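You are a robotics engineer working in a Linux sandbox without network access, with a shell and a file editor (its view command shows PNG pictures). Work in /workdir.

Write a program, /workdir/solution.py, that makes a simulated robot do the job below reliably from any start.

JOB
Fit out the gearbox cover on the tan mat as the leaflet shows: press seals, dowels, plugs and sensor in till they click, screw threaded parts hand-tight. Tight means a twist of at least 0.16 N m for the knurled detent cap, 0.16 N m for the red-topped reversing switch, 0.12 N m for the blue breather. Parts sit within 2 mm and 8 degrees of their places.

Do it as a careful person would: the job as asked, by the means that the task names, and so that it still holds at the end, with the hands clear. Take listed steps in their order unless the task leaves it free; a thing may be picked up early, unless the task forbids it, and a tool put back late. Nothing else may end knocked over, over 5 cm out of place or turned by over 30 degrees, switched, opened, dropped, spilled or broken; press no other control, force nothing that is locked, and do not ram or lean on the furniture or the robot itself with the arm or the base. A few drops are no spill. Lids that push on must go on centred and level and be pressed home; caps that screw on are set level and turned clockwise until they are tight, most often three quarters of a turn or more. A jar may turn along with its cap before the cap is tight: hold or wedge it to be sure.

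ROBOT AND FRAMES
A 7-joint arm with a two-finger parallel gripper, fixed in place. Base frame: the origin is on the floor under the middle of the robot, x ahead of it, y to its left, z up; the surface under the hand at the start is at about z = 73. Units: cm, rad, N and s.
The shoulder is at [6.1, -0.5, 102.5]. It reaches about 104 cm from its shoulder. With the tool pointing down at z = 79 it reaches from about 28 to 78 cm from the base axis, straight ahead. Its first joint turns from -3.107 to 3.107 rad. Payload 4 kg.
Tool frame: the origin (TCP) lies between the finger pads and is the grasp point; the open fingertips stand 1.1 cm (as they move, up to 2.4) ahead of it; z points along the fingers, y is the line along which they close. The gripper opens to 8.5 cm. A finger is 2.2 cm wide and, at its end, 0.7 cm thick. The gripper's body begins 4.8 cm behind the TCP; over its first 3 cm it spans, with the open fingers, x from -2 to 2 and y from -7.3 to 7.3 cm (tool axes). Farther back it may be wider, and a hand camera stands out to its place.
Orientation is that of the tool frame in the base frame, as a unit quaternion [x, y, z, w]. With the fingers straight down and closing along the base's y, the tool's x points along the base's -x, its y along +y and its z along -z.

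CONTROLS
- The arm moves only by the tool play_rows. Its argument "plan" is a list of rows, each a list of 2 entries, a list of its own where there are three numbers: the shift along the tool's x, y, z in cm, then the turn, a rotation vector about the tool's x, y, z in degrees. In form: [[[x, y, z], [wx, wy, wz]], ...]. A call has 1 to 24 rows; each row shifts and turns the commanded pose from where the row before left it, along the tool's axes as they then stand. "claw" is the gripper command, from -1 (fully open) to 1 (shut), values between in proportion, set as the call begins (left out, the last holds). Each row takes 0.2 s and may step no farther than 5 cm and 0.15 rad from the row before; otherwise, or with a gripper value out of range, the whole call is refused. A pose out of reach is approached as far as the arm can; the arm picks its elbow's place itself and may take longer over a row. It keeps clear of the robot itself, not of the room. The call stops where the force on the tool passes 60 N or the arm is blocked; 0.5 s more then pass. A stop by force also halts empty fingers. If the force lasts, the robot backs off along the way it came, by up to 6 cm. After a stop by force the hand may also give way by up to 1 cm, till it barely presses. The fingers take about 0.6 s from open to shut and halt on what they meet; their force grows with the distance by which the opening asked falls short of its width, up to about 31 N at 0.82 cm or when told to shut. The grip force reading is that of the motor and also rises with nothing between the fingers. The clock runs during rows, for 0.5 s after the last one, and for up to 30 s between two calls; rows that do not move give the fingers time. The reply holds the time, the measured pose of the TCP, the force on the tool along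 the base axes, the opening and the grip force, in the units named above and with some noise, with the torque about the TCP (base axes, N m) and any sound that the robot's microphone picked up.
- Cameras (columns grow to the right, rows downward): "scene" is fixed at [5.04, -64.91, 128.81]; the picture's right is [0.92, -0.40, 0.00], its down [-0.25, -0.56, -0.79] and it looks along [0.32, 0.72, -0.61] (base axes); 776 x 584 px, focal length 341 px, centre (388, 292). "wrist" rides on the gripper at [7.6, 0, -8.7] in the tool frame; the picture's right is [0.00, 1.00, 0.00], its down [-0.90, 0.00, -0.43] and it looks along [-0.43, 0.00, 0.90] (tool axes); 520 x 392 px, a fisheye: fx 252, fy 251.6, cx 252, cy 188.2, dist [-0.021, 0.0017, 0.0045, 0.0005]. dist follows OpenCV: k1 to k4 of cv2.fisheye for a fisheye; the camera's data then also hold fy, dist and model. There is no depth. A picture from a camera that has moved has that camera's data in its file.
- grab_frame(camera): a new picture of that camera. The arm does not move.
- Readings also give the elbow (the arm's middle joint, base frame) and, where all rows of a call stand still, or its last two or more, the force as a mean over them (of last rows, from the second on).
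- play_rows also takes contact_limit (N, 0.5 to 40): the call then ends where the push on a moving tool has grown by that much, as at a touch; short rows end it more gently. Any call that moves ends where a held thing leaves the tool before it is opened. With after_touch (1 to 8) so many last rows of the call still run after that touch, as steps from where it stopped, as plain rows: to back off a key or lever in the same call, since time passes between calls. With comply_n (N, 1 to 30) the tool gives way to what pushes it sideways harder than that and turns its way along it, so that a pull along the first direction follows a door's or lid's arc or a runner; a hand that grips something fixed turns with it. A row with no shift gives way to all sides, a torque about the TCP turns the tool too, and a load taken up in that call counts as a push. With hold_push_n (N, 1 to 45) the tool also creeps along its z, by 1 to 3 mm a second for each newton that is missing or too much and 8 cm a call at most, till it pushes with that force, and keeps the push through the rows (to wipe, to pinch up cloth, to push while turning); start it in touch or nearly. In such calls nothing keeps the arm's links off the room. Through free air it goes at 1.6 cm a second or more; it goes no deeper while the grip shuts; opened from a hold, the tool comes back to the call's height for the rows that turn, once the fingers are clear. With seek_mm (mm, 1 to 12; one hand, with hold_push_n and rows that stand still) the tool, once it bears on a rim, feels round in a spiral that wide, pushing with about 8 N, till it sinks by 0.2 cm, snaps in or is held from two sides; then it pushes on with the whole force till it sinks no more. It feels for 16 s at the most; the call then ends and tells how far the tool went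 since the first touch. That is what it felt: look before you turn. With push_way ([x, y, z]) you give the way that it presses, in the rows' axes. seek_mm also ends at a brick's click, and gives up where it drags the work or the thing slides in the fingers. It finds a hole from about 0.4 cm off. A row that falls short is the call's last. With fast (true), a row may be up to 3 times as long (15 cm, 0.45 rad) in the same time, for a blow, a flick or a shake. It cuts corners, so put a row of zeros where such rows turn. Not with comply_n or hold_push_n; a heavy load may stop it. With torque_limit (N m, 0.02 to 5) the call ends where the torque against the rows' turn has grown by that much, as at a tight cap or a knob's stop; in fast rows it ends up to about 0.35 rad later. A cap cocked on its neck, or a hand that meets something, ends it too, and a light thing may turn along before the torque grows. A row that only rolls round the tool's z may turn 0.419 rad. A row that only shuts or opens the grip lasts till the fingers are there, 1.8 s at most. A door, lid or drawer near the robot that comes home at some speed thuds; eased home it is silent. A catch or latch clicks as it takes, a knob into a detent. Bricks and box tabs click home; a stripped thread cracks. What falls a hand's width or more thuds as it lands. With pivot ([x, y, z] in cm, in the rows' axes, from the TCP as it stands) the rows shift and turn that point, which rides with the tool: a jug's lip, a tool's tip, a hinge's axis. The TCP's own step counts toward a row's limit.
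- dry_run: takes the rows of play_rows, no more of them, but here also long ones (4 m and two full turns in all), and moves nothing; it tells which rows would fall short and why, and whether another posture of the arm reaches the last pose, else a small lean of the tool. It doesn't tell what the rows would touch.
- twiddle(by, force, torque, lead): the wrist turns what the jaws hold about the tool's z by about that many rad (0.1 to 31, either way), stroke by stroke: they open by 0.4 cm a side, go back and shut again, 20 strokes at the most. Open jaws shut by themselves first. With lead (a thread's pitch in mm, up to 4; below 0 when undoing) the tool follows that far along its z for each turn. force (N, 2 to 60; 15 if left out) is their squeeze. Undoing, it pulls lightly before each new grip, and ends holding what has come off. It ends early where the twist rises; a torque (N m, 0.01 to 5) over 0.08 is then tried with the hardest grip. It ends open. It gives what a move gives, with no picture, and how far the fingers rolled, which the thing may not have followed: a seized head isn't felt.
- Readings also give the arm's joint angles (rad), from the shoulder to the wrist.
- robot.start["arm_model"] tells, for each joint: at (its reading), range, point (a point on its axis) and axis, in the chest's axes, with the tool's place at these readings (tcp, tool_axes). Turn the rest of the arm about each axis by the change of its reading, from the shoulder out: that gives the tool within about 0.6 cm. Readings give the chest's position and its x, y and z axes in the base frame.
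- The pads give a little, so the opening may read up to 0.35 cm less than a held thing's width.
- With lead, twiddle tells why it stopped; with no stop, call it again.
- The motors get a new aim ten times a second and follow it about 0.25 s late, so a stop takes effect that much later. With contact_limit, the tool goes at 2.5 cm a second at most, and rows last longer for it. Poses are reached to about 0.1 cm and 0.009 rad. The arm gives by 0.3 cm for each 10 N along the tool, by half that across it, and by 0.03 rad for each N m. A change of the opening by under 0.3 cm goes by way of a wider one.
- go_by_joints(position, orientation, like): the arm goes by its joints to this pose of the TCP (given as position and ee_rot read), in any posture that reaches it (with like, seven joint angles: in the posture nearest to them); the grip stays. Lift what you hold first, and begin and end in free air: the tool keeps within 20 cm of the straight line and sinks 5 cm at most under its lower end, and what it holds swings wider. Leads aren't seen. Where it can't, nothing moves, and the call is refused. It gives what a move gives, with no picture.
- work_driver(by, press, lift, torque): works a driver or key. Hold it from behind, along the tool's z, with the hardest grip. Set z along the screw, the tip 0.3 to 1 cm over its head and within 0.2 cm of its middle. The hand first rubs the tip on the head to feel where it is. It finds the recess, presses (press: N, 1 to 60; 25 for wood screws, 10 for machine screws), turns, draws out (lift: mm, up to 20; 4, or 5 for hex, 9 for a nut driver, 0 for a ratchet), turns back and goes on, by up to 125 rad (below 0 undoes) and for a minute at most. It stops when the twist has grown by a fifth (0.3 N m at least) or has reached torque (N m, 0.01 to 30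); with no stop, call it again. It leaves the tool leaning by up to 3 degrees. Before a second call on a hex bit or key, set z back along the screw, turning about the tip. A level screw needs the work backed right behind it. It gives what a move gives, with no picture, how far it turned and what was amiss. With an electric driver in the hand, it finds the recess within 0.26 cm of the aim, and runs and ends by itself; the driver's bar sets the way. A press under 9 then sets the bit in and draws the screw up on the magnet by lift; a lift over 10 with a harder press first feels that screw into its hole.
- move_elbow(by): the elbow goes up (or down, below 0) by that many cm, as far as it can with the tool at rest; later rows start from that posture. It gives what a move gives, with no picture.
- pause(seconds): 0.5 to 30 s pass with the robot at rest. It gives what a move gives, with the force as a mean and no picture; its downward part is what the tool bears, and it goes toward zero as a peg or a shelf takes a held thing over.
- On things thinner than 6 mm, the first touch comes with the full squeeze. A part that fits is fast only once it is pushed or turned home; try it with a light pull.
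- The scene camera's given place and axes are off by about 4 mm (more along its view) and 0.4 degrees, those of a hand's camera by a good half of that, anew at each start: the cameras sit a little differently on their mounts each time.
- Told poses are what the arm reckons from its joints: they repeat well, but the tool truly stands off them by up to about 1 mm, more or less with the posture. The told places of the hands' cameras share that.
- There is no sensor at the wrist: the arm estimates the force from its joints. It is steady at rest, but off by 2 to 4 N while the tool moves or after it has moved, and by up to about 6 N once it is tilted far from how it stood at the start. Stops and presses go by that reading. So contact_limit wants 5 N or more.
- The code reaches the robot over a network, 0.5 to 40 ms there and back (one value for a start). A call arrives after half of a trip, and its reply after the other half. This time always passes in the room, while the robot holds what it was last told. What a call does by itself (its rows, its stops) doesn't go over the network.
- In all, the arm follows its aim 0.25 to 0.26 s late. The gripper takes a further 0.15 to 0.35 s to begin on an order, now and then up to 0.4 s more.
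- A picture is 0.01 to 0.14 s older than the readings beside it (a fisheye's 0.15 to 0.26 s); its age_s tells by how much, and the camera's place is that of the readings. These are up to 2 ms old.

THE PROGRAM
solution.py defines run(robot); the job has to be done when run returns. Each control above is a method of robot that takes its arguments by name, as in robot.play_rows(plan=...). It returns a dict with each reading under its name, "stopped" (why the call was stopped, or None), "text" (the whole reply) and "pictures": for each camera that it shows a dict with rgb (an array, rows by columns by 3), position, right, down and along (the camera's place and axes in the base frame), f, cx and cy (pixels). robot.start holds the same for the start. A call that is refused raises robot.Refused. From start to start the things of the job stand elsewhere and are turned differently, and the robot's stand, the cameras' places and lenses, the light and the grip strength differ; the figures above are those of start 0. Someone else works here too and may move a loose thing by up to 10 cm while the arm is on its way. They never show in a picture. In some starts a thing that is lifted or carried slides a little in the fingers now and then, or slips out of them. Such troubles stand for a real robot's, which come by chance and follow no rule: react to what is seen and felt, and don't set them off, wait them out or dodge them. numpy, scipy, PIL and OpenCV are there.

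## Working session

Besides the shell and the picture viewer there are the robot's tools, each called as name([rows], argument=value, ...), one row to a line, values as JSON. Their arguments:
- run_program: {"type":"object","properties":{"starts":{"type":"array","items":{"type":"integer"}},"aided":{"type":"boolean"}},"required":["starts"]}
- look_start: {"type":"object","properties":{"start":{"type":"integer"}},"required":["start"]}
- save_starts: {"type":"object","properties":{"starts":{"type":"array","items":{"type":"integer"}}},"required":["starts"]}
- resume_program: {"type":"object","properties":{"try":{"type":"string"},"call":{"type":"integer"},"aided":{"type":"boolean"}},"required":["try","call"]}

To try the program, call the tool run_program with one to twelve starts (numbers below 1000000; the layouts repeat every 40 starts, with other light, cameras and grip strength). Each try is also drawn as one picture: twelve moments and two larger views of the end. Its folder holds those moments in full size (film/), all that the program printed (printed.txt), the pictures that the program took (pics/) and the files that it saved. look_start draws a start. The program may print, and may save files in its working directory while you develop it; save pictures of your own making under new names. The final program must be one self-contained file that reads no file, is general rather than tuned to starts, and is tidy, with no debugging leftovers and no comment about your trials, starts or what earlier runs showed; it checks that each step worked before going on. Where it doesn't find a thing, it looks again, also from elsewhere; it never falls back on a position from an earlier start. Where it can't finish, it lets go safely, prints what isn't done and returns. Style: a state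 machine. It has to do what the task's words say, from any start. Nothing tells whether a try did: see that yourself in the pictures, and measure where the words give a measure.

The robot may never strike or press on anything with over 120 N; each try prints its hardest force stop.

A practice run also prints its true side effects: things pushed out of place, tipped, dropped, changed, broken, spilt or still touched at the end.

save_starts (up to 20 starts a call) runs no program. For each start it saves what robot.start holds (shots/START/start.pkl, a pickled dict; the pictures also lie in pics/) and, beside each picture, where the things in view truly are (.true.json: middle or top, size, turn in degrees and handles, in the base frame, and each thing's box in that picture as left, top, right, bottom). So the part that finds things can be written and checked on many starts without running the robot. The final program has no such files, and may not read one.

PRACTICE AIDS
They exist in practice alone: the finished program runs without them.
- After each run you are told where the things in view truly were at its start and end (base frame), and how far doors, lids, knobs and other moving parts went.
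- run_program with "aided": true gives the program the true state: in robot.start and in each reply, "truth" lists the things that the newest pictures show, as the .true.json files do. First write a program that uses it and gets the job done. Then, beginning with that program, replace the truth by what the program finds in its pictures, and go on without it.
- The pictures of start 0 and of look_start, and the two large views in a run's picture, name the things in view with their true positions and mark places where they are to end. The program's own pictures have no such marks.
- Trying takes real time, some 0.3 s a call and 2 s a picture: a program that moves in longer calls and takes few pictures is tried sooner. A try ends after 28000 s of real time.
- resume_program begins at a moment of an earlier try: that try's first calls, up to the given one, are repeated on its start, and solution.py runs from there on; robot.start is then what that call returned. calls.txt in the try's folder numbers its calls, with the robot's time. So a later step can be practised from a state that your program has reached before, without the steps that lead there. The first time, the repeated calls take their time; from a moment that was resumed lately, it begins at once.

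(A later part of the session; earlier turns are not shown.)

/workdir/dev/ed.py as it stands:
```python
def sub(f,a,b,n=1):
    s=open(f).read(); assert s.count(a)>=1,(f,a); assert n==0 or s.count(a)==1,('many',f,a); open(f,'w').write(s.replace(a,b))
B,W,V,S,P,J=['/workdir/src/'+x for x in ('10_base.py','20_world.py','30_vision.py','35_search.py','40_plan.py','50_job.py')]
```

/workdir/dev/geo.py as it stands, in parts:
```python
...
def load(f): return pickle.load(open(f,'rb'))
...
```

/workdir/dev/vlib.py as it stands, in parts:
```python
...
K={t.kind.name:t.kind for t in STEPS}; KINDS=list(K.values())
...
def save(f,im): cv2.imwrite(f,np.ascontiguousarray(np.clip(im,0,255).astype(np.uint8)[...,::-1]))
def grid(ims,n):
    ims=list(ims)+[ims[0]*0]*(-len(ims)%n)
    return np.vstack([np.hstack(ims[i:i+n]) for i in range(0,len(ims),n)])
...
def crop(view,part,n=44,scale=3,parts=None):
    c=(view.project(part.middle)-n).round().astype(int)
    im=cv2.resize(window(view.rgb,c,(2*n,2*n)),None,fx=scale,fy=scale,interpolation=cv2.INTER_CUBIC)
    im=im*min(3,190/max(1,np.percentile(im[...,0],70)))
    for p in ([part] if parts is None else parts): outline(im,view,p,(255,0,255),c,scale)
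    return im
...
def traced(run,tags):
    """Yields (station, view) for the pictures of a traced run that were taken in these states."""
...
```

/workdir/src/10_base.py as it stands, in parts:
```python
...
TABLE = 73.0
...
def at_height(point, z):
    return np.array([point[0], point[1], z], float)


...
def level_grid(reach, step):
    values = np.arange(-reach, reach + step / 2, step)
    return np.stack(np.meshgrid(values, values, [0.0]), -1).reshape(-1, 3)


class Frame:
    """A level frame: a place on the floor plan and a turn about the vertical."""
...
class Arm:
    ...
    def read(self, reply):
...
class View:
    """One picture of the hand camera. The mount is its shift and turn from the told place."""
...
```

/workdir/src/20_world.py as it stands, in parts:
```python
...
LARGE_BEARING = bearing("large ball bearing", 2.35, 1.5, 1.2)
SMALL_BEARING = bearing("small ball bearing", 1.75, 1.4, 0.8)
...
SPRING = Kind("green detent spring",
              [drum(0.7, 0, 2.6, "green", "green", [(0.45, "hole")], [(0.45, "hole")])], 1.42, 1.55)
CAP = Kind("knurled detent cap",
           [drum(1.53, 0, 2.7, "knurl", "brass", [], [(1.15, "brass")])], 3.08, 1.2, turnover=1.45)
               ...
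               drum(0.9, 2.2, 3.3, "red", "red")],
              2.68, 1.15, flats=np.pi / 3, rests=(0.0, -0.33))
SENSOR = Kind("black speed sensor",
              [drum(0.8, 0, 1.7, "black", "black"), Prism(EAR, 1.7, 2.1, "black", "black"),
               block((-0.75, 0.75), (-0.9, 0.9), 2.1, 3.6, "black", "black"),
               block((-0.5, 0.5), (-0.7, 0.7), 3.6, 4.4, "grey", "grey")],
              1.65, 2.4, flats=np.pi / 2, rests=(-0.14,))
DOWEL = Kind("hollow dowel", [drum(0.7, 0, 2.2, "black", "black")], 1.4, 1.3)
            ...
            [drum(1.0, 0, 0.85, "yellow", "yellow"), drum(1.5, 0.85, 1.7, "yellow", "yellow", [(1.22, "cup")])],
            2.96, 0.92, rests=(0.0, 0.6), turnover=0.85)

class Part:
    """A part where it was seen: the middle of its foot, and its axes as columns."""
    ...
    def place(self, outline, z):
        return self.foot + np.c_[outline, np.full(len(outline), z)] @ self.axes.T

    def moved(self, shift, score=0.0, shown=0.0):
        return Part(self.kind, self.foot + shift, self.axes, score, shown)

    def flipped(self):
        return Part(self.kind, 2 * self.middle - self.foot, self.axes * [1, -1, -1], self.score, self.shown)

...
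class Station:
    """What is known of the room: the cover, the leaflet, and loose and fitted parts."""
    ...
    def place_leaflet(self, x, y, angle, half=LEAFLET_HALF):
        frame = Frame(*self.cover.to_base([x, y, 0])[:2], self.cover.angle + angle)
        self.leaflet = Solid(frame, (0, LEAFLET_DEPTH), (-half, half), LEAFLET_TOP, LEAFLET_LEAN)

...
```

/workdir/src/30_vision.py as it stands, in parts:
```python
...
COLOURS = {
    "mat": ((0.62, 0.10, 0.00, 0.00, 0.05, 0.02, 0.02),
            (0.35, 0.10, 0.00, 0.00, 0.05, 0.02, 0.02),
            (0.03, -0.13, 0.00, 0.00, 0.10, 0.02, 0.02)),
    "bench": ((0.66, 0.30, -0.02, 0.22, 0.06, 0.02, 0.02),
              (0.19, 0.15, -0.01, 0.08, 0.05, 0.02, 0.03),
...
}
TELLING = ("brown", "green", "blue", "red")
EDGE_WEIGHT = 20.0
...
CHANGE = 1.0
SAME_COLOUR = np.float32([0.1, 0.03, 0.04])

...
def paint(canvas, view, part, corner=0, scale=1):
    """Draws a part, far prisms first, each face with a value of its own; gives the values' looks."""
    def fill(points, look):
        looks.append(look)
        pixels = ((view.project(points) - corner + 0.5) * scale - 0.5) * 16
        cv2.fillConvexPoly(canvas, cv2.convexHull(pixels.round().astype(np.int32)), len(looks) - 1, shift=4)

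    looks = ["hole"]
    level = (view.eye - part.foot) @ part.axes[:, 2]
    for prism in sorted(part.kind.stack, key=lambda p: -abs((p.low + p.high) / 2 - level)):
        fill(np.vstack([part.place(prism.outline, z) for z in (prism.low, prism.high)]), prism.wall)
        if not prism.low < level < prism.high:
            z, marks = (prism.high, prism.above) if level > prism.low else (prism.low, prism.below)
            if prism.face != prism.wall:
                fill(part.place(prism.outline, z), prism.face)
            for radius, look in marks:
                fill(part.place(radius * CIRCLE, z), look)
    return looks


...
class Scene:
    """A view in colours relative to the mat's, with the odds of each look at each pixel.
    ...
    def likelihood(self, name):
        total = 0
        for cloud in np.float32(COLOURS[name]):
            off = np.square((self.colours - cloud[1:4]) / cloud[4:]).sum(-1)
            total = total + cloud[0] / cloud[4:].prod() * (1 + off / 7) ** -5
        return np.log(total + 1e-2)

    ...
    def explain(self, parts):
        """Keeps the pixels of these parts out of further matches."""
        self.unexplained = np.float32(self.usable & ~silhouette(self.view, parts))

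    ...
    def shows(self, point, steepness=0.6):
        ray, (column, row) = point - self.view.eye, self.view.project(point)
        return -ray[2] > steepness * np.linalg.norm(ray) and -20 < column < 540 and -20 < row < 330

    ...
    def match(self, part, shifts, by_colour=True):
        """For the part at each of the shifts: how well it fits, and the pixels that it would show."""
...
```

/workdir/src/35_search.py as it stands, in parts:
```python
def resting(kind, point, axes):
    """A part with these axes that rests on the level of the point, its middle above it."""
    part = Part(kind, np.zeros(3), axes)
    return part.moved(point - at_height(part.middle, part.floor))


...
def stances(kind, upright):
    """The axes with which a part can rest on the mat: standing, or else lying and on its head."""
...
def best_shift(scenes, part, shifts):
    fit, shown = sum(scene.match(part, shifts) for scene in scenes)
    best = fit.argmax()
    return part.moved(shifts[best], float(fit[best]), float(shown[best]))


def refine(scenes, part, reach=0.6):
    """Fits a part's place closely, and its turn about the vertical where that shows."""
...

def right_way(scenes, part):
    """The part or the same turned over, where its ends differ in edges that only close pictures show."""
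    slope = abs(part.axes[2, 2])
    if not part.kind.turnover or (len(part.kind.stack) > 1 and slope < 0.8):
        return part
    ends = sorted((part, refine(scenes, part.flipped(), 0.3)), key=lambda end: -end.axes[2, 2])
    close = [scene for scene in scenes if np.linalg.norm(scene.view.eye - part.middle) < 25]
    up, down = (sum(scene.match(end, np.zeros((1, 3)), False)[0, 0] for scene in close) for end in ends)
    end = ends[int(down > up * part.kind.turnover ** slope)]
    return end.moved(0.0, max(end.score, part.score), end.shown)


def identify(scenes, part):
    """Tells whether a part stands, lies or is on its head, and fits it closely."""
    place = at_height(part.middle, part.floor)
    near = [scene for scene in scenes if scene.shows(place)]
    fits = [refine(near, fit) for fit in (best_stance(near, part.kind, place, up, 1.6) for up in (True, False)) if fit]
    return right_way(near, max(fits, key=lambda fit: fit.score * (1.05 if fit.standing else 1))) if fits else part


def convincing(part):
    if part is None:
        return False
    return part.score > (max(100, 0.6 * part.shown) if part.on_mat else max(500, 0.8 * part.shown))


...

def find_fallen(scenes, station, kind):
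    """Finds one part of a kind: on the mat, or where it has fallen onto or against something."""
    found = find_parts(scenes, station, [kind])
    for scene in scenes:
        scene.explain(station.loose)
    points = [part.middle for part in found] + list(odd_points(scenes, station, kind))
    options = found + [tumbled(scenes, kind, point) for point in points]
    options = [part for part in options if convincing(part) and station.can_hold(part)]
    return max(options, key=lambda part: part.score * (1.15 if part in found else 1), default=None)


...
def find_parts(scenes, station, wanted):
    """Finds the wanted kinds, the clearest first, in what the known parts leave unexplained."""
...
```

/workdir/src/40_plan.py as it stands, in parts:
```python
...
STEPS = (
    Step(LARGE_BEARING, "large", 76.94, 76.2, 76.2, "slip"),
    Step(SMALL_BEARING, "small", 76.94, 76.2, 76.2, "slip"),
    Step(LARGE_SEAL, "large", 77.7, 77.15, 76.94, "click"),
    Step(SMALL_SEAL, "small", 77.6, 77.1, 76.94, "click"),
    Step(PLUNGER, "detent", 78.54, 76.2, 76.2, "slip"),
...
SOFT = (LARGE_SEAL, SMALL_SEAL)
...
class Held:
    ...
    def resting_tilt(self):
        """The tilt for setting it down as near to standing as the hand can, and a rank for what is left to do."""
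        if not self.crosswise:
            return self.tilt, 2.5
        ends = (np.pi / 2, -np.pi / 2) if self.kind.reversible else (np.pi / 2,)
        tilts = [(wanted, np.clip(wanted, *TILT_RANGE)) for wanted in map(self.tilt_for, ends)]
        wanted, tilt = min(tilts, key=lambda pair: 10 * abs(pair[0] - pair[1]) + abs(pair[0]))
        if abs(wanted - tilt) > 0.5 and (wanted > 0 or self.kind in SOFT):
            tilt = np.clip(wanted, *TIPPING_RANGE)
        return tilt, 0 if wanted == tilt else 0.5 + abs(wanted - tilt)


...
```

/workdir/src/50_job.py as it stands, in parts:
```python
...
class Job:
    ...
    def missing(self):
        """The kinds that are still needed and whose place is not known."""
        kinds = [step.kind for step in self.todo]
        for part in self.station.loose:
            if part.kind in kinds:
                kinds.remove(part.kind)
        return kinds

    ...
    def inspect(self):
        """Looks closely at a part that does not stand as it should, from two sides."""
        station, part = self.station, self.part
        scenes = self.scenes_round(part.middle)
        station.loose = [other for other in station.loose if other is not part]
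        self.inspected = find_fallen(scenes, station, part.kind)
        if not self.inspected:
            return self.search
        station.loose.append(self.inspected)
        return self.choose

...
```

```bash
cd /workdir && export OMP_NUM_THREADS=1 && cat > dev/ev_inspect.py <<'EOF'
"""Re-runs the recognition on the picture pairs of every inspect of the aided runs."""
exec(open('/workdir/dev/vlib.py').read())
import os,collections
cv2.setNumThreads(1)
from multiprocessing import Pool
def collect():
    out=[]
    for run in sorted(glob.glob('/workdir/runs/018_*')+glob.glob('/workdir/runs/02[0-9]_*')):
        d=pickle.load(open(run+'/data.pkl','rb')); D=d['D']; seen=collections.Counter(); i=0
        while i<len(D)-1:
            x,y=D[i],D[i+1]; i+=1
            if x['tag']!='inspect' or y['tag']!='inspect' or not x['truth']: continue
            i+=1; mid=(x['point']+y['point'])/2
            L=[(n,f,a) for n,f,a in x['loose'] if n==x['step'][0]]
            T=[t for t in x['truth']+y['truth'] if t['name']==x['step'][0] and t['centre'][2]<76.2]
            if not T or not L: continue
            l=min(L,key=lambda l:np.linalg.norm((l[1]-mid)[:2])); t=min(T,key=lambda t:np.linalg.norm(t['centre']-l[1]))
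            if np.linalg.norm((t['centre']-l[1])[:2])>9: continue
            key=(x['step'],t['tilt']//10); seen[key]+=1
            if seen[key]<=(2 if t['tilt']>5 else 1): out.append(dict(run=run.split('/')[-1],xs=[{k:z[k] for k in z if k!='truth'} for z in (x,y)],l=l,t=t,cover=d['cover'],mount=d['mount'],leaflet=d['leaflet']))
    return out
if not os.path.exists('/tmp/insp.pkl'): pickle.dump(collect(),open('/tmp/insp.pkl','wb'))
SET=pickle.load(open('/tmp/insp.pkl','rb'))
def setup(o):
    x=o['xs'][0]; st=Station(Frame(*o['cover'])); st.place_leaflet(*o['leaflet'])
    st.loose=[Part(K[n],f,a) for n,f,a in x['loose'] if np.linalg.norm(f-o['l'][1])>1e-6]; st.fitted=[Part(K[n],f,a) for n,f,a in x['fitted']]
    sc=[Scene(View(z['pic'],types.SimpleNamespace(point=z['point'],axes=z['axes'],opening=z['opening'],pose=None),o['mount']),st) for z in o['xs']]
    return st,sc,Part(K[o['l'][0]],*o['l'][1:])
def one(i):
    o=SET[i]; st,sc,p=setup(o); t=o['t']; t0=time.process_time()
    f=find_fallen(sc,st,p.kind,[p.middle]) if find_fallen.__code__.co_argcount>3 else find_fallen(sc,st,p.kind)
    head=f"{i} {o['run'][1:3]}/{o['run'].split('start')[1]}@{o['xs'][0]['n']} {p.kind.name[-12:]} z{t['centre'][2]} true {t['tilt']}"
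    if not f: return head+' NONE',time.process_time()-t0
    tilt=np.degrees(np.arccos(np.clip(f.axes[2,2],-1,1))); e=np.linalg.norm((f.middle-t['centre'])[:2]); d=abs(tilt-t['tilt'])
    if p.kind in (DOWEL,SPRING,LARGE_BEARING,SMALL_BEARING): d=min(d,abs(180-tilt-t['tilt']))
    return (head+f' got {tilt:.0f} err {e:.1f} q {f.score/max(f.shown,1):.1f}' if d>14 or e>(1.0 if p.kind is SENSOR else 0.45) else None),time.process_time()-t0
if __name__=='__main__':
    idx=[i for i,o in enumerate(SET) if len(sys.argv)<2 or any(a in o['l'][0] for a in sys.argv[1:])]
    with Pool(2) as P: R=P.map(one,idx,1)
    print(len(idx),'cases',f'{np.mean([r[1] for r in R]):.1f}s each; wrong:'); print('\n'.join(r[0] for r in R if r[0]))
EOF
time python dev/ev_inspect.py
```

```text
199 cases 2.1s each; wrong:
5 18/100@555 lue breather z74.3 true 90 got 70 err 0.0 q 1.6
21 18/103@309 etent spring z74.3 true 0 NONE
27 18/104@255 etent spring z74.3 true 180 NONE
28 18/104@362 lue breather z74.8 true 127 got 90 err 0.2 q 1.5
31 18/104@468 rsing switch z74.4 true 109 got 90 err 0.1 q 1.2
34 18/104@715 ow port plug z74.2 true 55 got 0 err 0.3 q 1.8
54 18/93@365 rsing switch z74.4 true 109 got 90 err 0.1 q 1.2
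55 18/93@394 rsing switch z74.4 true 109 got 90 err 0.0 q 1.3
59 18/98@149 all oil seal z75.3 true 67 got 90 err 0.4 q 1.7
65 18/98@423 etent spring z74.3 true 0 NONE
76 20/160@399 etent spring z74.3 true 180 NONE
79 20/160@593 rsing switch z74.6 true 49 NONE
80 20/160@612 rsing switch z74.6 true 49 NONE
83 20/160@1270 ow port plug z73.8 true 0 got 180 err 0.0 q 2.4
90 20/161@400 lue breather z74.3 true 90 got 70 err 0.1 q 1.7
94 20/161@685 hollow dowel z74.1 true 64 got 90 err 0.1 q 1.9
100 20/162@334 etent spring z74.3 true 0 NONE
101 20/162@414 d detent cap z74.5 true 90 got 0 err 0.1 q 1.4
102 20/162@440 d detent cap z74.5 true 90 got 0 err 0.1 q 1.5
111 20/163@364 etent spring z74.3 true 0 NONE
117 20/165@55 ball bearing z74.3 true 16 got 0 err 0.0 q 1.6
124 20/165@468 etent spring z74.3 true 0 NONE
136 20/167@521 lue breather z74.3 true 90 got 70 err 0.2 q 1.7
176 20/177@498 d detent cap z74.3 true 0 NONE
184 20/179@707 etent spring z74.3 true 0 NONE
real	4m28.372s
user	7m51.971s
sys	0m4.299s
```

```bash
cd /workdir && export OMP_NUM_THREADS=1 && python - <<'EOF'
exec(open('/workdir/dev/ed.py').read())
sub(S,'''def find_fallen(scenes, station, kind):
    """Finds one part of a kind: on the mat, or where it has fallen onto or against something."""
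    found = find_parts(scenes, station, [kind])
    for scene in scenes:
        scene.explain(station.loose)
''','''def find_fallen(scenes, station, kind, expected=()):
    """Finds one part of a kind: on the mat, or where it has fallen onto or against something."""
    found = find_parts(scenes, station, [kind])
    for scene in scenes:
        scene.explain(station.loose)
    found = found or [identify(scenes, part) for part in expected]
''')
sub(J,"find_fallen(scenes, station, part.kind)","find_fallen(scenes, station, part.kind, [part])")
sub(S,'''    return right_way(near, max(fits, key=lambda fit: fit.score * (1.05 if fit.standing else 1))) if fits else part
''','''    if not fits:
        return part
    return right_way(near, max(fits, key=lambda fit: fit.score * (1.05 if fit.standing else 1)))
''')
sub(V,'''            off = np.square((self.colours - cloud[1:4]) / cloud[4:]).sum(-1)
''','''            off = np.square((np.minimum(self.colours, [GLARE, 2, 2], dtype=np.float32) - cloud[1:4]) / cloud[4:]).sum(-1)
''')
sub(V,'''        total = 0
        for cloud in np.float32(COLOURS[name]):
            off = np.square((np.minimum(self.colours, [GLARE, 2, 2], dtype=np.float32) - cloud[1:4]) / cloud[4:]).sum(-1)
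''','''        total, colours = 0, np.minimum(self.colours, GLARE)
        for cloud in np.float32(COLOURS[name]):
            off = np.square((colours - cloud[1:4]) / cloud[4:]).sum(-1)
''')
sub(V,"SAME_COLOUR =","GLARE = np.float32([0.6, np.inf, np.inf])\nSAME_COLOUR =")
sub(V,'''TELLING =''','''LYING_LOOKS = {"knurl": "brass"}
TELLING =''')
sub(V,'''        fill(np.vstack([part.place(prism.outline, z) for z in (prism.low, prism.high)]), prism.wall)
''','''        wall = LYING_LOOKS.get(prism.wall, prism.wall) if abs(part.axes[2, 2]) < 0.7 else prism.wall
        fill(np.vstack([part.place(prism.outline, z) for z in (prism.low, prism.high)]), wall)
''')
sub(W,"rests=(0.0, -0.33))","rests=(0.0, -0.33, 0.72))")
sub(P,'''        return tilt, 0 if wanted == tilt else 0.5 + abs(wanted - tilt)
''','''        left = abs(wanted - tilt)
        falls_back = self.kind in SOFT and left > 1.15
        return tilt, 0.5 * (left > 0) + left + falls_back
''')
t=open('/workdir/dev/ev_inspect.py').read().replace("[p.middle]) if","[p]) if"); open('/workdir/dev/ev_inspect.py','w').write(t)
EOF
time python dev/ev_inspect.py cap spring switch plug
```

```text
71 cases 1.3s each; wrong:
31 18/104@468 rsing switch z74.4 true 109 got 90 err 0.1 q 1.2
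34 18/104@715 ow port plug z74.2 true 55 got 0 err 0.3 q 1.8
54 18/93@365 rsing switch z74.4 true 109 got 90 err 0.1 q 1.2
55 18/93@394 rsing switch z74.4 true 109 got 90 err 0.0 q 1.3
83 20/160@1270 ow port plug z73.8 true 0 got 180 err 0.0 q 2.4
101 20/162@414 d detent cap z74.5 true 90 got 0 err 0.1 q 1.5
real	0m57.598s
user	1m53.158s
sys	0m0.513s
```

```bash
cd /workdir && export OMP_NUM_THREADS=1 && cat > /tmp/t4.py <<'EOF'
import sys; sys.argv=['x']; __name__='m'
exec(open('/workdir/dev/ev_inspect.py').read())
ims=[]
for i,o in enumerate(SET):
    if not (o['l'][0]==CAP.name or i in (34,83,54,31)): continue
    st,sc,p=setup(o); k=p.kind
    for s in sc: s.explain(st.loose)
    c=at_height(o['t']['centre'],TABLE); res={}
    for ax in stances(k,True)+stances(k,False):
        f=best_shift(sc,resting(k,c,ax),level_grid(.64,.16)); key=round(np.degrees(np.arccos(np.clip(ax[2,2],-1,1))))
        if key not in res or f.score>res[key].score: res[key]=f
    res={a:refine(sc,f) for a,f in res.items()}
    print(i,k.name[-6:],o['t']['tilt'],{a:(round(f.score),round(sum(float(s.match(f,np.zeros((1,3)),False)[0,0]) for s in sc))) for a,f in res.items()})
    if i in (34,83,54,101):
        b=res[min(res,key=lambda a:abs(a-o['t']['tilt']))]
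        ims+=[crop(s.view,b,n=36,scale=3) for s in sc]
save('/tmp/a.png',grid(ims,4))
EOF
python /tmp/t4.py
```

```text
31 switch 109 {0: (-2124, 258), 90: (2798, 501), 109: (2358, 776), 49: (808, 451), 180: (507, 211)}
34 t plug 55 {0: (3002, 468), 90: (1843, 269), 56: (3010, 659), 180: (2103, 316)}
36 nt cap 0 {0: (3583, 540), 90: (2554, 355), 180: (3581, 539)}
46 nt cap 0 {0: (2323, 481), 90: (1326, 323), 180: (2421, 568)}
54 switch 109 {0: (-1416, 216), 90: (2425, 421), 109: (1966, 644), 49: (679, 435), 180: (433, 157)}
83 t plug 0 {0: (4584, 856), 90: (2861, 216), 56: (4469, 705), 180: (4291, 727)}
101 nt cap 90 {0: (3463, 370), 90: (3924, 608), 180: (3493, 417)}
102 nt cap 90 {0: (3668, 358), 90: (4235, 584), 180: (3688, 386)}
135 nt cap 0 {0: (2998, 453), 90: (2028, 329), 180: (3092, 550)}
176 nt cap 0 {0: (1999, 549), 90: (1495, 406), 180: (2111, 658)}
185 nt cap 0 {0: (4350, 571), 90: (3104, 390), 180: (4397, 620)}
```

View /tmp/a.png

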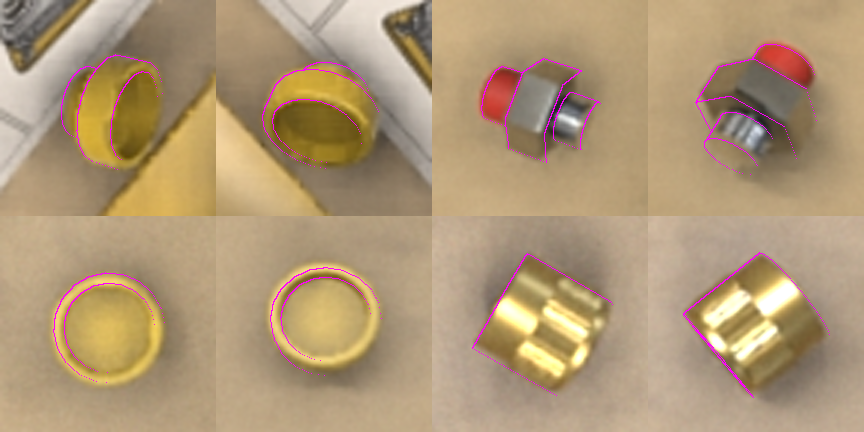

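```bash
cd /workdir && export OMP_NUM_THREADS=1 && python - <<'EOF'
exec(open('/workdir/dev/ed.py').read())
s=open(S).read()
a=s.index("def right_way(scenes, part):"); b=s.index("def convincing(part):")
s=s[:a]+'''def edge_fit(scenes, part):
    return sum(scene.match(part, np.zeros((1, 3)), by_colour=False)[0, 0] for scene in scenes)


def right_way(scenes, part):
    """The part or the same turned over, where its ends differ in edges that only close pictures show."""
    slope = abs(part.axes[2, 2])
    if not part.kind.turnover or (len(part.kind.stack) > 1 and slope < 0.8):
        return part
    ends = sorted((part, refine(scenes, part.flipped(), 0.3)), key=lambda end: -end.axes[2, 2])
    close = [scene for scene in scenes if np.linalg.norm(scene.view.eye - part.middle) < 25]
    up, down = (edge_fit(close, end) for end in ends)
    end = ends[int(down > up * part.kind.turnover ** slope)]
    return end.moved(0.0, max(end.score, part.score), end.shown)


def identify(scenes, part):
    """Tells whether a part stands, lies or is on its head, and fits it closely."""
    def merit(fit):
        return (fit.score + 3 * edge_fit(near, fit)) * (1.05 if fit.standing else 1)

    kind, place = part.kind, at_height(part.middle, part.floor)
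    near = [scene for scene in scenes if scene.shows(place)]
    if not near:
        return part
    tries = [best_shift(near, resting(kind, place, axes), level_grid(1.6, 0.16))
             for axes in stances(kind, True) + stances(kind, False)]
    by_slope = {round(fit.axes[2, 2], 2): fit for fit in sorted(tries, key=lambda fit: fit.score)}
    return right_way(near, max((refine(near, fit) for fit in by_slope.values()), key=merit))


'''+s[b:]
open(S,'w').write(s)
sub(W,"turnover=0.85","turnover=0.92")
EOF
time python dev/ev_inspect.py
```

```text
199 cases 2.0s each; wrong:
28 18/104@362 lue breather z74.8 true 127 got 90 err 0.2 q 1.5
54 18/93@365 rsing switch z74.4 true 109 got 94 err 0.0 q 1.2
59 18/98@149 all oil seal z75.3 true 67 got 90 err 0.4 q 1.7
94 20/161@685 hollow dowel z74.1 true 64 got 90 err 0.1 q 1.9
97 20/161@903 ow port plug z73.8 true 180 got 0 err 0.1 q 1.6
117 20/165@55 ball bearing z74.3 true 16 got 0 err 0.0 q 1.6
real	3m53.590s
user	7m40.714s
sys	0m1.967s
```

```bash
cd /workdir && export OMP_NUM_THREADS=1 && cat > dev/ev_survey2.py <<'EOF'
"""The survey's recognition on the first ten pictures of later runs; prints what does not stand or is missing."""
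exec(open('/workdir/dev/vlib.py').read())
cv2.setNumThreads(1)
from multiprocessing import Pool
def one(r):
    L=list(traced(r,('survey',)))[:10]; st=L[0][0]; st.loose=[]
    SS=[Scene(v,st) for s,v in L]; t0=time.process_time(); F=find_parts(SS,st,[t.kind for t in STEPS])
    return f"{r.split('/')[-1]} {len(F)} {time.process_time()-t0:.0f}s minq {min(p.score/max(p.shown,1) for p in F):.2f} "+' '.join(f'{p.kind.name[-8:]} {p.axes[2,2]:.2f}' for p in F if not p.standing)
with Pool(2) as P: print(' | '.join(P.map(one,sorted(sum((glob.glob('/workdir/runs/'+a) for a in sys.argv[1:]),[])),1)))
EOF
time python dev/ev_survey2.py '019_*' '020_*'
```

```text
019_start124 15 18s minq 1.63  plunger -0.12 | 019_start133 15 19s minq 1.27  | 019_start134 15 18s minq 1.68  | 019_start138 15 19s minq 1.30  | 019_start139 15 20s minq 1.60 breather 0.34 | 019_start142 15 22s minq 1.51 breather -1.00 | 019_start149 15 21s minq 1.24  | 019_start151 15 22s minq 1.45  | 019_start152 15 23s minq 1.80  | 019_start154 15 22s minq 1.82  | 019_start155 15 22s minq 1.75  | 019_start156 15 25s minq 0.55  | 020_start160 15 18s minq 1.18  | 020_start161 15 22s minq 1.08  | 020_start162 15 22s minq 1.13  | 020_start163 15 20s minq 1.50  | 020_start165 15 21s minq 1.35  | 020_start167 15 17s minq 1.42  | 020_start170 15 21s minq 1.28  | 020_start172 15 19s minq 1.69  | 020_start177 15 22s minq 0.95  | 020_start179 15 21s minq 1.42 breather 0.34
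real	4m6.107s
user	8m5.692s
sys	0m2.080s
```

```bash
cd /workdir && wc -l src/*.py && cat build.sh && ls runs | tail -30
```

```text
  403 src/10_base.py
  286 src/20_world.py
  252 src/30_vision.py
  195 src/35_search.py
  273 src/40_plan.py
  480 src/50_job.py
 1889 total
#!/bin/sh
# build.sh [dev files...]: concatenates the sources (and optional dev add-ons) into solution.py
cd /workdir && cat src/*.py "$@" > solution.py && python3 -c "import solution" && rm -rf __pycache__ && wc -l solution.py
018_start100
018_start101
018_start103
018_start104
018_start105
018_start106
018_start93
018_start98
019_start124
019_start133
019_start134
019_start138
019_start139
019_start142
019_start149
019_start151
019_start152
019_start154
019_start155
019_start156
020_start160
020_start161
020_start162
020_start163
020_start165
020_start167
020_start170
020_start172
020_start177
020_start179
```

```bash
cd /workdir && diff -r dev/src_019 src | head -400
```

```text
diff -r dev/src_019/10_base.py src/10_base.py
85c85
< ARM_SPAN = (24.0, 72.0)
---
> ARM_SPAN, SPARE_SPAN = (24.0, 72.0), 0.7
107c107
< def reachable(pose):
---
> def reachable(pose, stretch=0.0):
111c111
<     if not ARM_SPAN[0] < span < ARM_SPAN[1] or abs(pose.heading - bearing) > MAX_SWIVEL:
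---
>     if not ARM_SPAN[0] < span < ARM_SPAN[1] + stretch or abs(pose.heading - bearing) > MAX_SWIVEL:
122c122
<     limits = np.sqrt(np.maximum(np.square(np.add(ARM_SPAN, [0, 0.7])) - z * z, 1))
---
>     limits = np.sqrt(np.maximum(np.square(np.add(ARM_SPAN, [0, SPARE_SPAN])) - z * z, 1))
diff -r dev/src_019/20_world.py src/20_world.py
68c68
<               2.68, 1.15, flats=np.pi / 3, rests=(0.0, -0.33))
---
>               2.68, 1.15, flats=np.pi / 3, rests=(0.0, -0.33, 0.72))
77c77
<             2.96, 0.92, rests=(0.0, 0.6), turnover=0.85)
---
>             2.96, 0.92, rests=(0.0, 0.6), turnover=0.92)
207d206
<         self.leaflet_place = x, y, angle, half
278c277,278
<             poses = [pose._replace(point=at_height(stop, max(height, pose.point[2]))) for pose, stop in zip(poses, stops)]
---
>             poses = [pose._replace(point=at_height(stop, max(height, pose.point[2])))
>                      for pose, stop in zip(poses, stops)]
diff -r dev/src_019/30_vision.py src/30_vision.py
62a63
> LYING_LOOKS = {"knurl": "brass"}
67a69
> GLARE = np.float32([0.6, np.inf, np.inf])
87c89,90
<         fill(np.vstack([part.place(prism.outline, z) for z in (prism.low, prism.high)]), prism.wall)
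---
>         wall = LYING_LOOKS.get(prism.wall, prism.wall) if abs(part.axes[2, 2]) < 0.7 else prism.wall
>         fill(np.vstack([part.place(prism.outline, z) for z in (prism.low, prism.high)]), wall)
175c178
<         total = 0
---
>         total, colours = 0, np.minimum(self.colours, GLARE)
177c180
<             off = np.square((self.colours - cloud[1:4]) / cloud[4:]).sum(-1)
---
>             off = np.square((colours - cloud[1:4]) / cloud[4:]).sum(-1)
236c239,240
<     edge = np.vstack([np.c_[0 * front, front], np.c_[side, 0 * side + LEAFLET_HALF], np.c_[side, 0 * side - LEAFLET_HALF]])
---
>     half = np.full(len(side), LEAFLET_HALF)
>     edge = np.vstack([np.c_[0 * front, front], np.c_[side, half], np.c_[side, -half]])
diff -r dev/src_019/35_search.py src/35_search.py
55a56,59
> def edge_fit(scenes, part):
>     return sum(scene.match(part, np.zeros((1, 3)), by_colour=False)[0, 0] for scene in scenes)
> 
> 
63c67
<     up, down = (sum(scene.match(end, np.zeros((1, 3)), False)[0, 0] for scene in close) for end in ends)
---
>     up, down = (edge_fit(close, end) for end in ends)
70c74,77
<     place = at_height(part.middle, part.floor)
---
>     def merit(fit):
>         return (fit.score + 3 * edge_fit(near, fit)) * (1.05 if fit.standing else 1)
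> 
>     kind, place = part.kind, at_height(part.middle, part.floor)
72,73c79,84
<     fits = [refine(near, fit) for fit in (best_stance(near, part.kind, place, up, 1.6) for up in (True, False)) if fit]
<     return right_way(near, max(fits, key=lambda fit: fit.score * (1.05 if fit.standing else 1))) if fits else part
---
>     if not near:
>         return part
>     tries = [best_shift(near, resting(kind, place, axes), level_grid(1.6, 0.16))
>              for axes in stances(kind, True) + stances(kind, False)]
>     by_slope = {round(fit.axes[2, 2], 2): fit for fit in sorted(tries, key=lambda fit: fit.score)}
>     return right_way(near, max((refine(near, fit) for fit in by_slope.values()), key=merit))
85a97,102
> def seems_to_lie(scene, part):
>     """Whether a part that is taken to stand fits a close picture clearly better in another stance."""
>     other = part.standing and best_stance([scene], part.kind, at_height(part.middle, TABLE), False, 1.6)
>     return bool(other) and other.score - part.score > 0.15 * max(part.shown, other.shown)
> 
> 
121c138
< def find_fallen(scenes, station, kind):
---
> def find_fallen(scenes, station, kind, expected=()):
125a143
>     found = found or [identify(scenes, part) for part in expected]
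diff -r dev/src_019/40_plan.py src/40_plan.py
115c115,117
<         return tilt, 0 if wanted == tilt else 0.5 + abs(wanted - tilt)
---
>         left = abs(wanted - tilt)
>         falls_back = self.kind in SOFT and left > 1.15
>         return tilt, 0.5 * (left > 0) + left + falls_back
129c131
< def placing(station, held, step):
---
> def placing(station, held, step, stretch=0.0):
140c142,143
<     poses = [pose for pose in poses if reachable(pose) and reachable(shifted(pose, (step.entry - step.set) * UP))]
---
>     poses = [pose for pose in poses
>              if reachable(pose, stretch) and reachable(shifted(pose, (step.entry - step.set) * UP), stretch)]
213c216,217
<     spots = station.cover.to_base(box_points((MAT[0][0] + 4, 9), (MAT[1][0] + 4, MAT[1][1] - 3), (TABLE, TABLE), 1.5)[::2])
---
>     xs, ys = (MAT[0][0] + 4, 9), (MAT[1][0] + 4, MAT[1][1] - 3)
>     spots = station.cover.to_base(box_points(xs, ys, (TABLE, TABLE), 1.5)[::2])
249c253,254
<                  for aside in (0.0, -0.6, 0.6) for heading in headings_at(start) for tilt in np.radians([0, 20, 40, 60])]
---
>                  for aside in (0.0, -0.6, 0.6) for heading in headings_at(start)
>                  for tilt in np.radians([0, 20, 40, 60])]
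diff -r dev/src_019/50_job.py src/50_job.py
13c13,14
< MAX_TRIES = 20
---
> MAX_TRIES, MAX_FAULTS = 20, 5
> CLEAR_HEIGHT = 95.0
28c29
<         self.tries = self.searches = self.offers = self.refusals = 0
---
>         self.tries = self.searches = self.offers = self.faults = 0
36,37c37,38
<             except self.robot.Refused as refusal:
<                 state = self.recover(refusal)
---
>             except Exception as fault:
>                 state = self.recover(fault)
164c165
<         """Looks for what has gone: round the hand and on the cover, then ever more widely."""
---
>         """Looks for what has gone: round the hand, on the cover, ever more widely, and last by touch in its bore."""
173,175c174,178
<         if not any(part.kind is self.step.kind for part in station.loose):
<             return self.give_up("it was not found")
<         return self.approach
---
>         if any(part.kind is self.step.kind for part in station.loose):
>             return self.choose
>         self.tries += MAX_TRIES // 2
>         may_be_in = self.released and self.step.kind is not SPRING and self.tries <= MAX_TRIES
>         return self.press if may_be_in else self.give_up("it was not found")
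182c185
<         self.inspected = find_fallen(scenes, station, part.kind)
---
>         self.inspected = find_fallen(scenes, station, part.kind, [part])
186c189
<         return self.approach
---
>         return self.choose
195c198
<         self.step, self.station.shunned = self.todo[0], []
---
>         self.step, self.station.shunned, self.released = self.todo[0], [], None
199c202
<         return self.approach
---
>         return self.choose
201,202c204,205
<     def approach(self):
<         """Chooses a part and a grip, and looks at the part from just before the grip."""
---
>     def choose(self):
>         """Chooses a part and a grip; one that has fallen onto something comes first."""
206,207c209
<         station = self.station
<         parts = [part for part in station.loose if part.kind is self.step.kind]
---
>         parts = [part for part in self.station.loose if part.kind is self.step.kind]
211c213
<         grips = [(best_grip(station, part, self.step), part) for part in parts]
---
>         grips = [(best_grip(self.station, part, self.step), part) for part in parts]
218,219c220,224
<         if not self.grip:
<             return self.sweep
---
>         return self.approach if self.grip else self.sweep
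> 
>     def approach(self):
>         """Goes to just before the grip and looks whether the part is still as it was seen."""
>         station, part = self.station, self.part
223c228
<             return self.approach
---
>             return self.choose
229c234
<         self.part = self.inspected = refine([scene], part, 1.0)
---
>         self.part = refine([scene], part, 1.0)
232a238,240
>         if part is not self.inspected and seems_to_lie(scene, self.part):
>             return self.inspect
>         self.inspected = self.part
237c245
<             return self.approach
---
>             return self.choose
250c258,259
<         arm.go(shifted(arm.pose, -0.3 * shift / np.linalg.norm(shift)), within_reach(shifted(arm.pose, 3 * UP)), step=1.0)
---
>         eased = shifted(arm.pose, -0.3 * shift / np.linalg.norm(shift))
>         arm.go(eased, within_reach(shifted(eased, 3 * UP)), step=1.0)
271c280
<         if not self.holding() or (part.standing and part.kind not in SOFT and abs(arm.opening - grip.width) > 0.35):
---
>         if not self.holding() or (part.standing and part.kind not in SOFT and abs(arm.opening - grip.width) > 0.27):
278c287
<             return self.approach
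---
>             return self.choose
288c297,298
<         return self.carry if grip.final and placing(station, self.held, self.step) else self.set_down
---
>         self.target = placing(station, self.held, self.step, SPARE_SPAN / 2) if grip.final else None
>         return self.carry if self.target else self.set_down
306c316
<         return self.approach
---
>         return self.choose
312c322
<         return self.search
---
>         return self.press if self.arm.heard("snap") else self.search
316,317c326
<         step = self.step
<         self.target, self.offers = placing(self.station, self.held, step), 0
---
>         step, self.offers, self.released = self.step, 0, (self.target, self.held)
358c367,368
<         self.move(within_reach(shifted(above, 1.5 * UP)), opening=opening)
---
>         near = np.linalg.norm(arm.point - above.point) < 6
>         (self.move if near else self.travel)(within_reach(shifted(above, 1.5 * UP)), opening=opening)
366c376,377
<             if clicked or not -0.25 < excess < step.entry - step.seat - 0.15:
---
>             proud = excess > step.entry - step.seat - 0.15 and not (step.kind in SOFT and force == PRESSES[0])
>             if clicked or proud or excess < -0.25:
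441,446c452,460
<     def recover(self, refusal):
<         self.refusals += 1
<         if self.refusals > 5 or not self.step:
<             print(f"The robot refused a call: {refusal}")
<             return self.finish if self.refusals < 8 else None
<         return self.set_down if self.held else self.approach
---
>     def recover(self, fault):
>         """Takes the step up again after a refused call or another fault, and ends if they keep coming."""
>         print(f"Fault: {fault}")
>         self.faults += 1
>         if self.faults > MAX_FAULTS + 2:
>             return self.report
>         if self.faults > MAX_FAULTS or not (self.step and self.todo):
>             return self.finish
>         return self.set_down if self.held else self.choose
449,450c463,473
<         self.arm.go(within_reach(self.arm.pose._replace(point=at_height(self.arm.point, max(self.arm.point[2], 95)))))
<         for step, why in self.undone + [(step, "the cover was not found") for step in self.todo]:
---
>         """Lowers what the hand still holds till it rests, and takes the hand clear."""
>         arm = self.arm
>         if self.held:
>             self.feel_down(arm.pose, self.held.at(arm.pose).floor - TABLE, TOUCH, step=0.5)
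>             self.let_go()
>         arm.go(within_reach(shifted(arm.pose, max(CLEAR_HEIGHT - arm.point[2], 0) * UP)))
>         return self.report
> 
>     def report(self):
>         left = "the work was broken off" if self.step else "the cover was not found"
>         for step, why in self.undone + [(step, left) for step in self.todo]:
```

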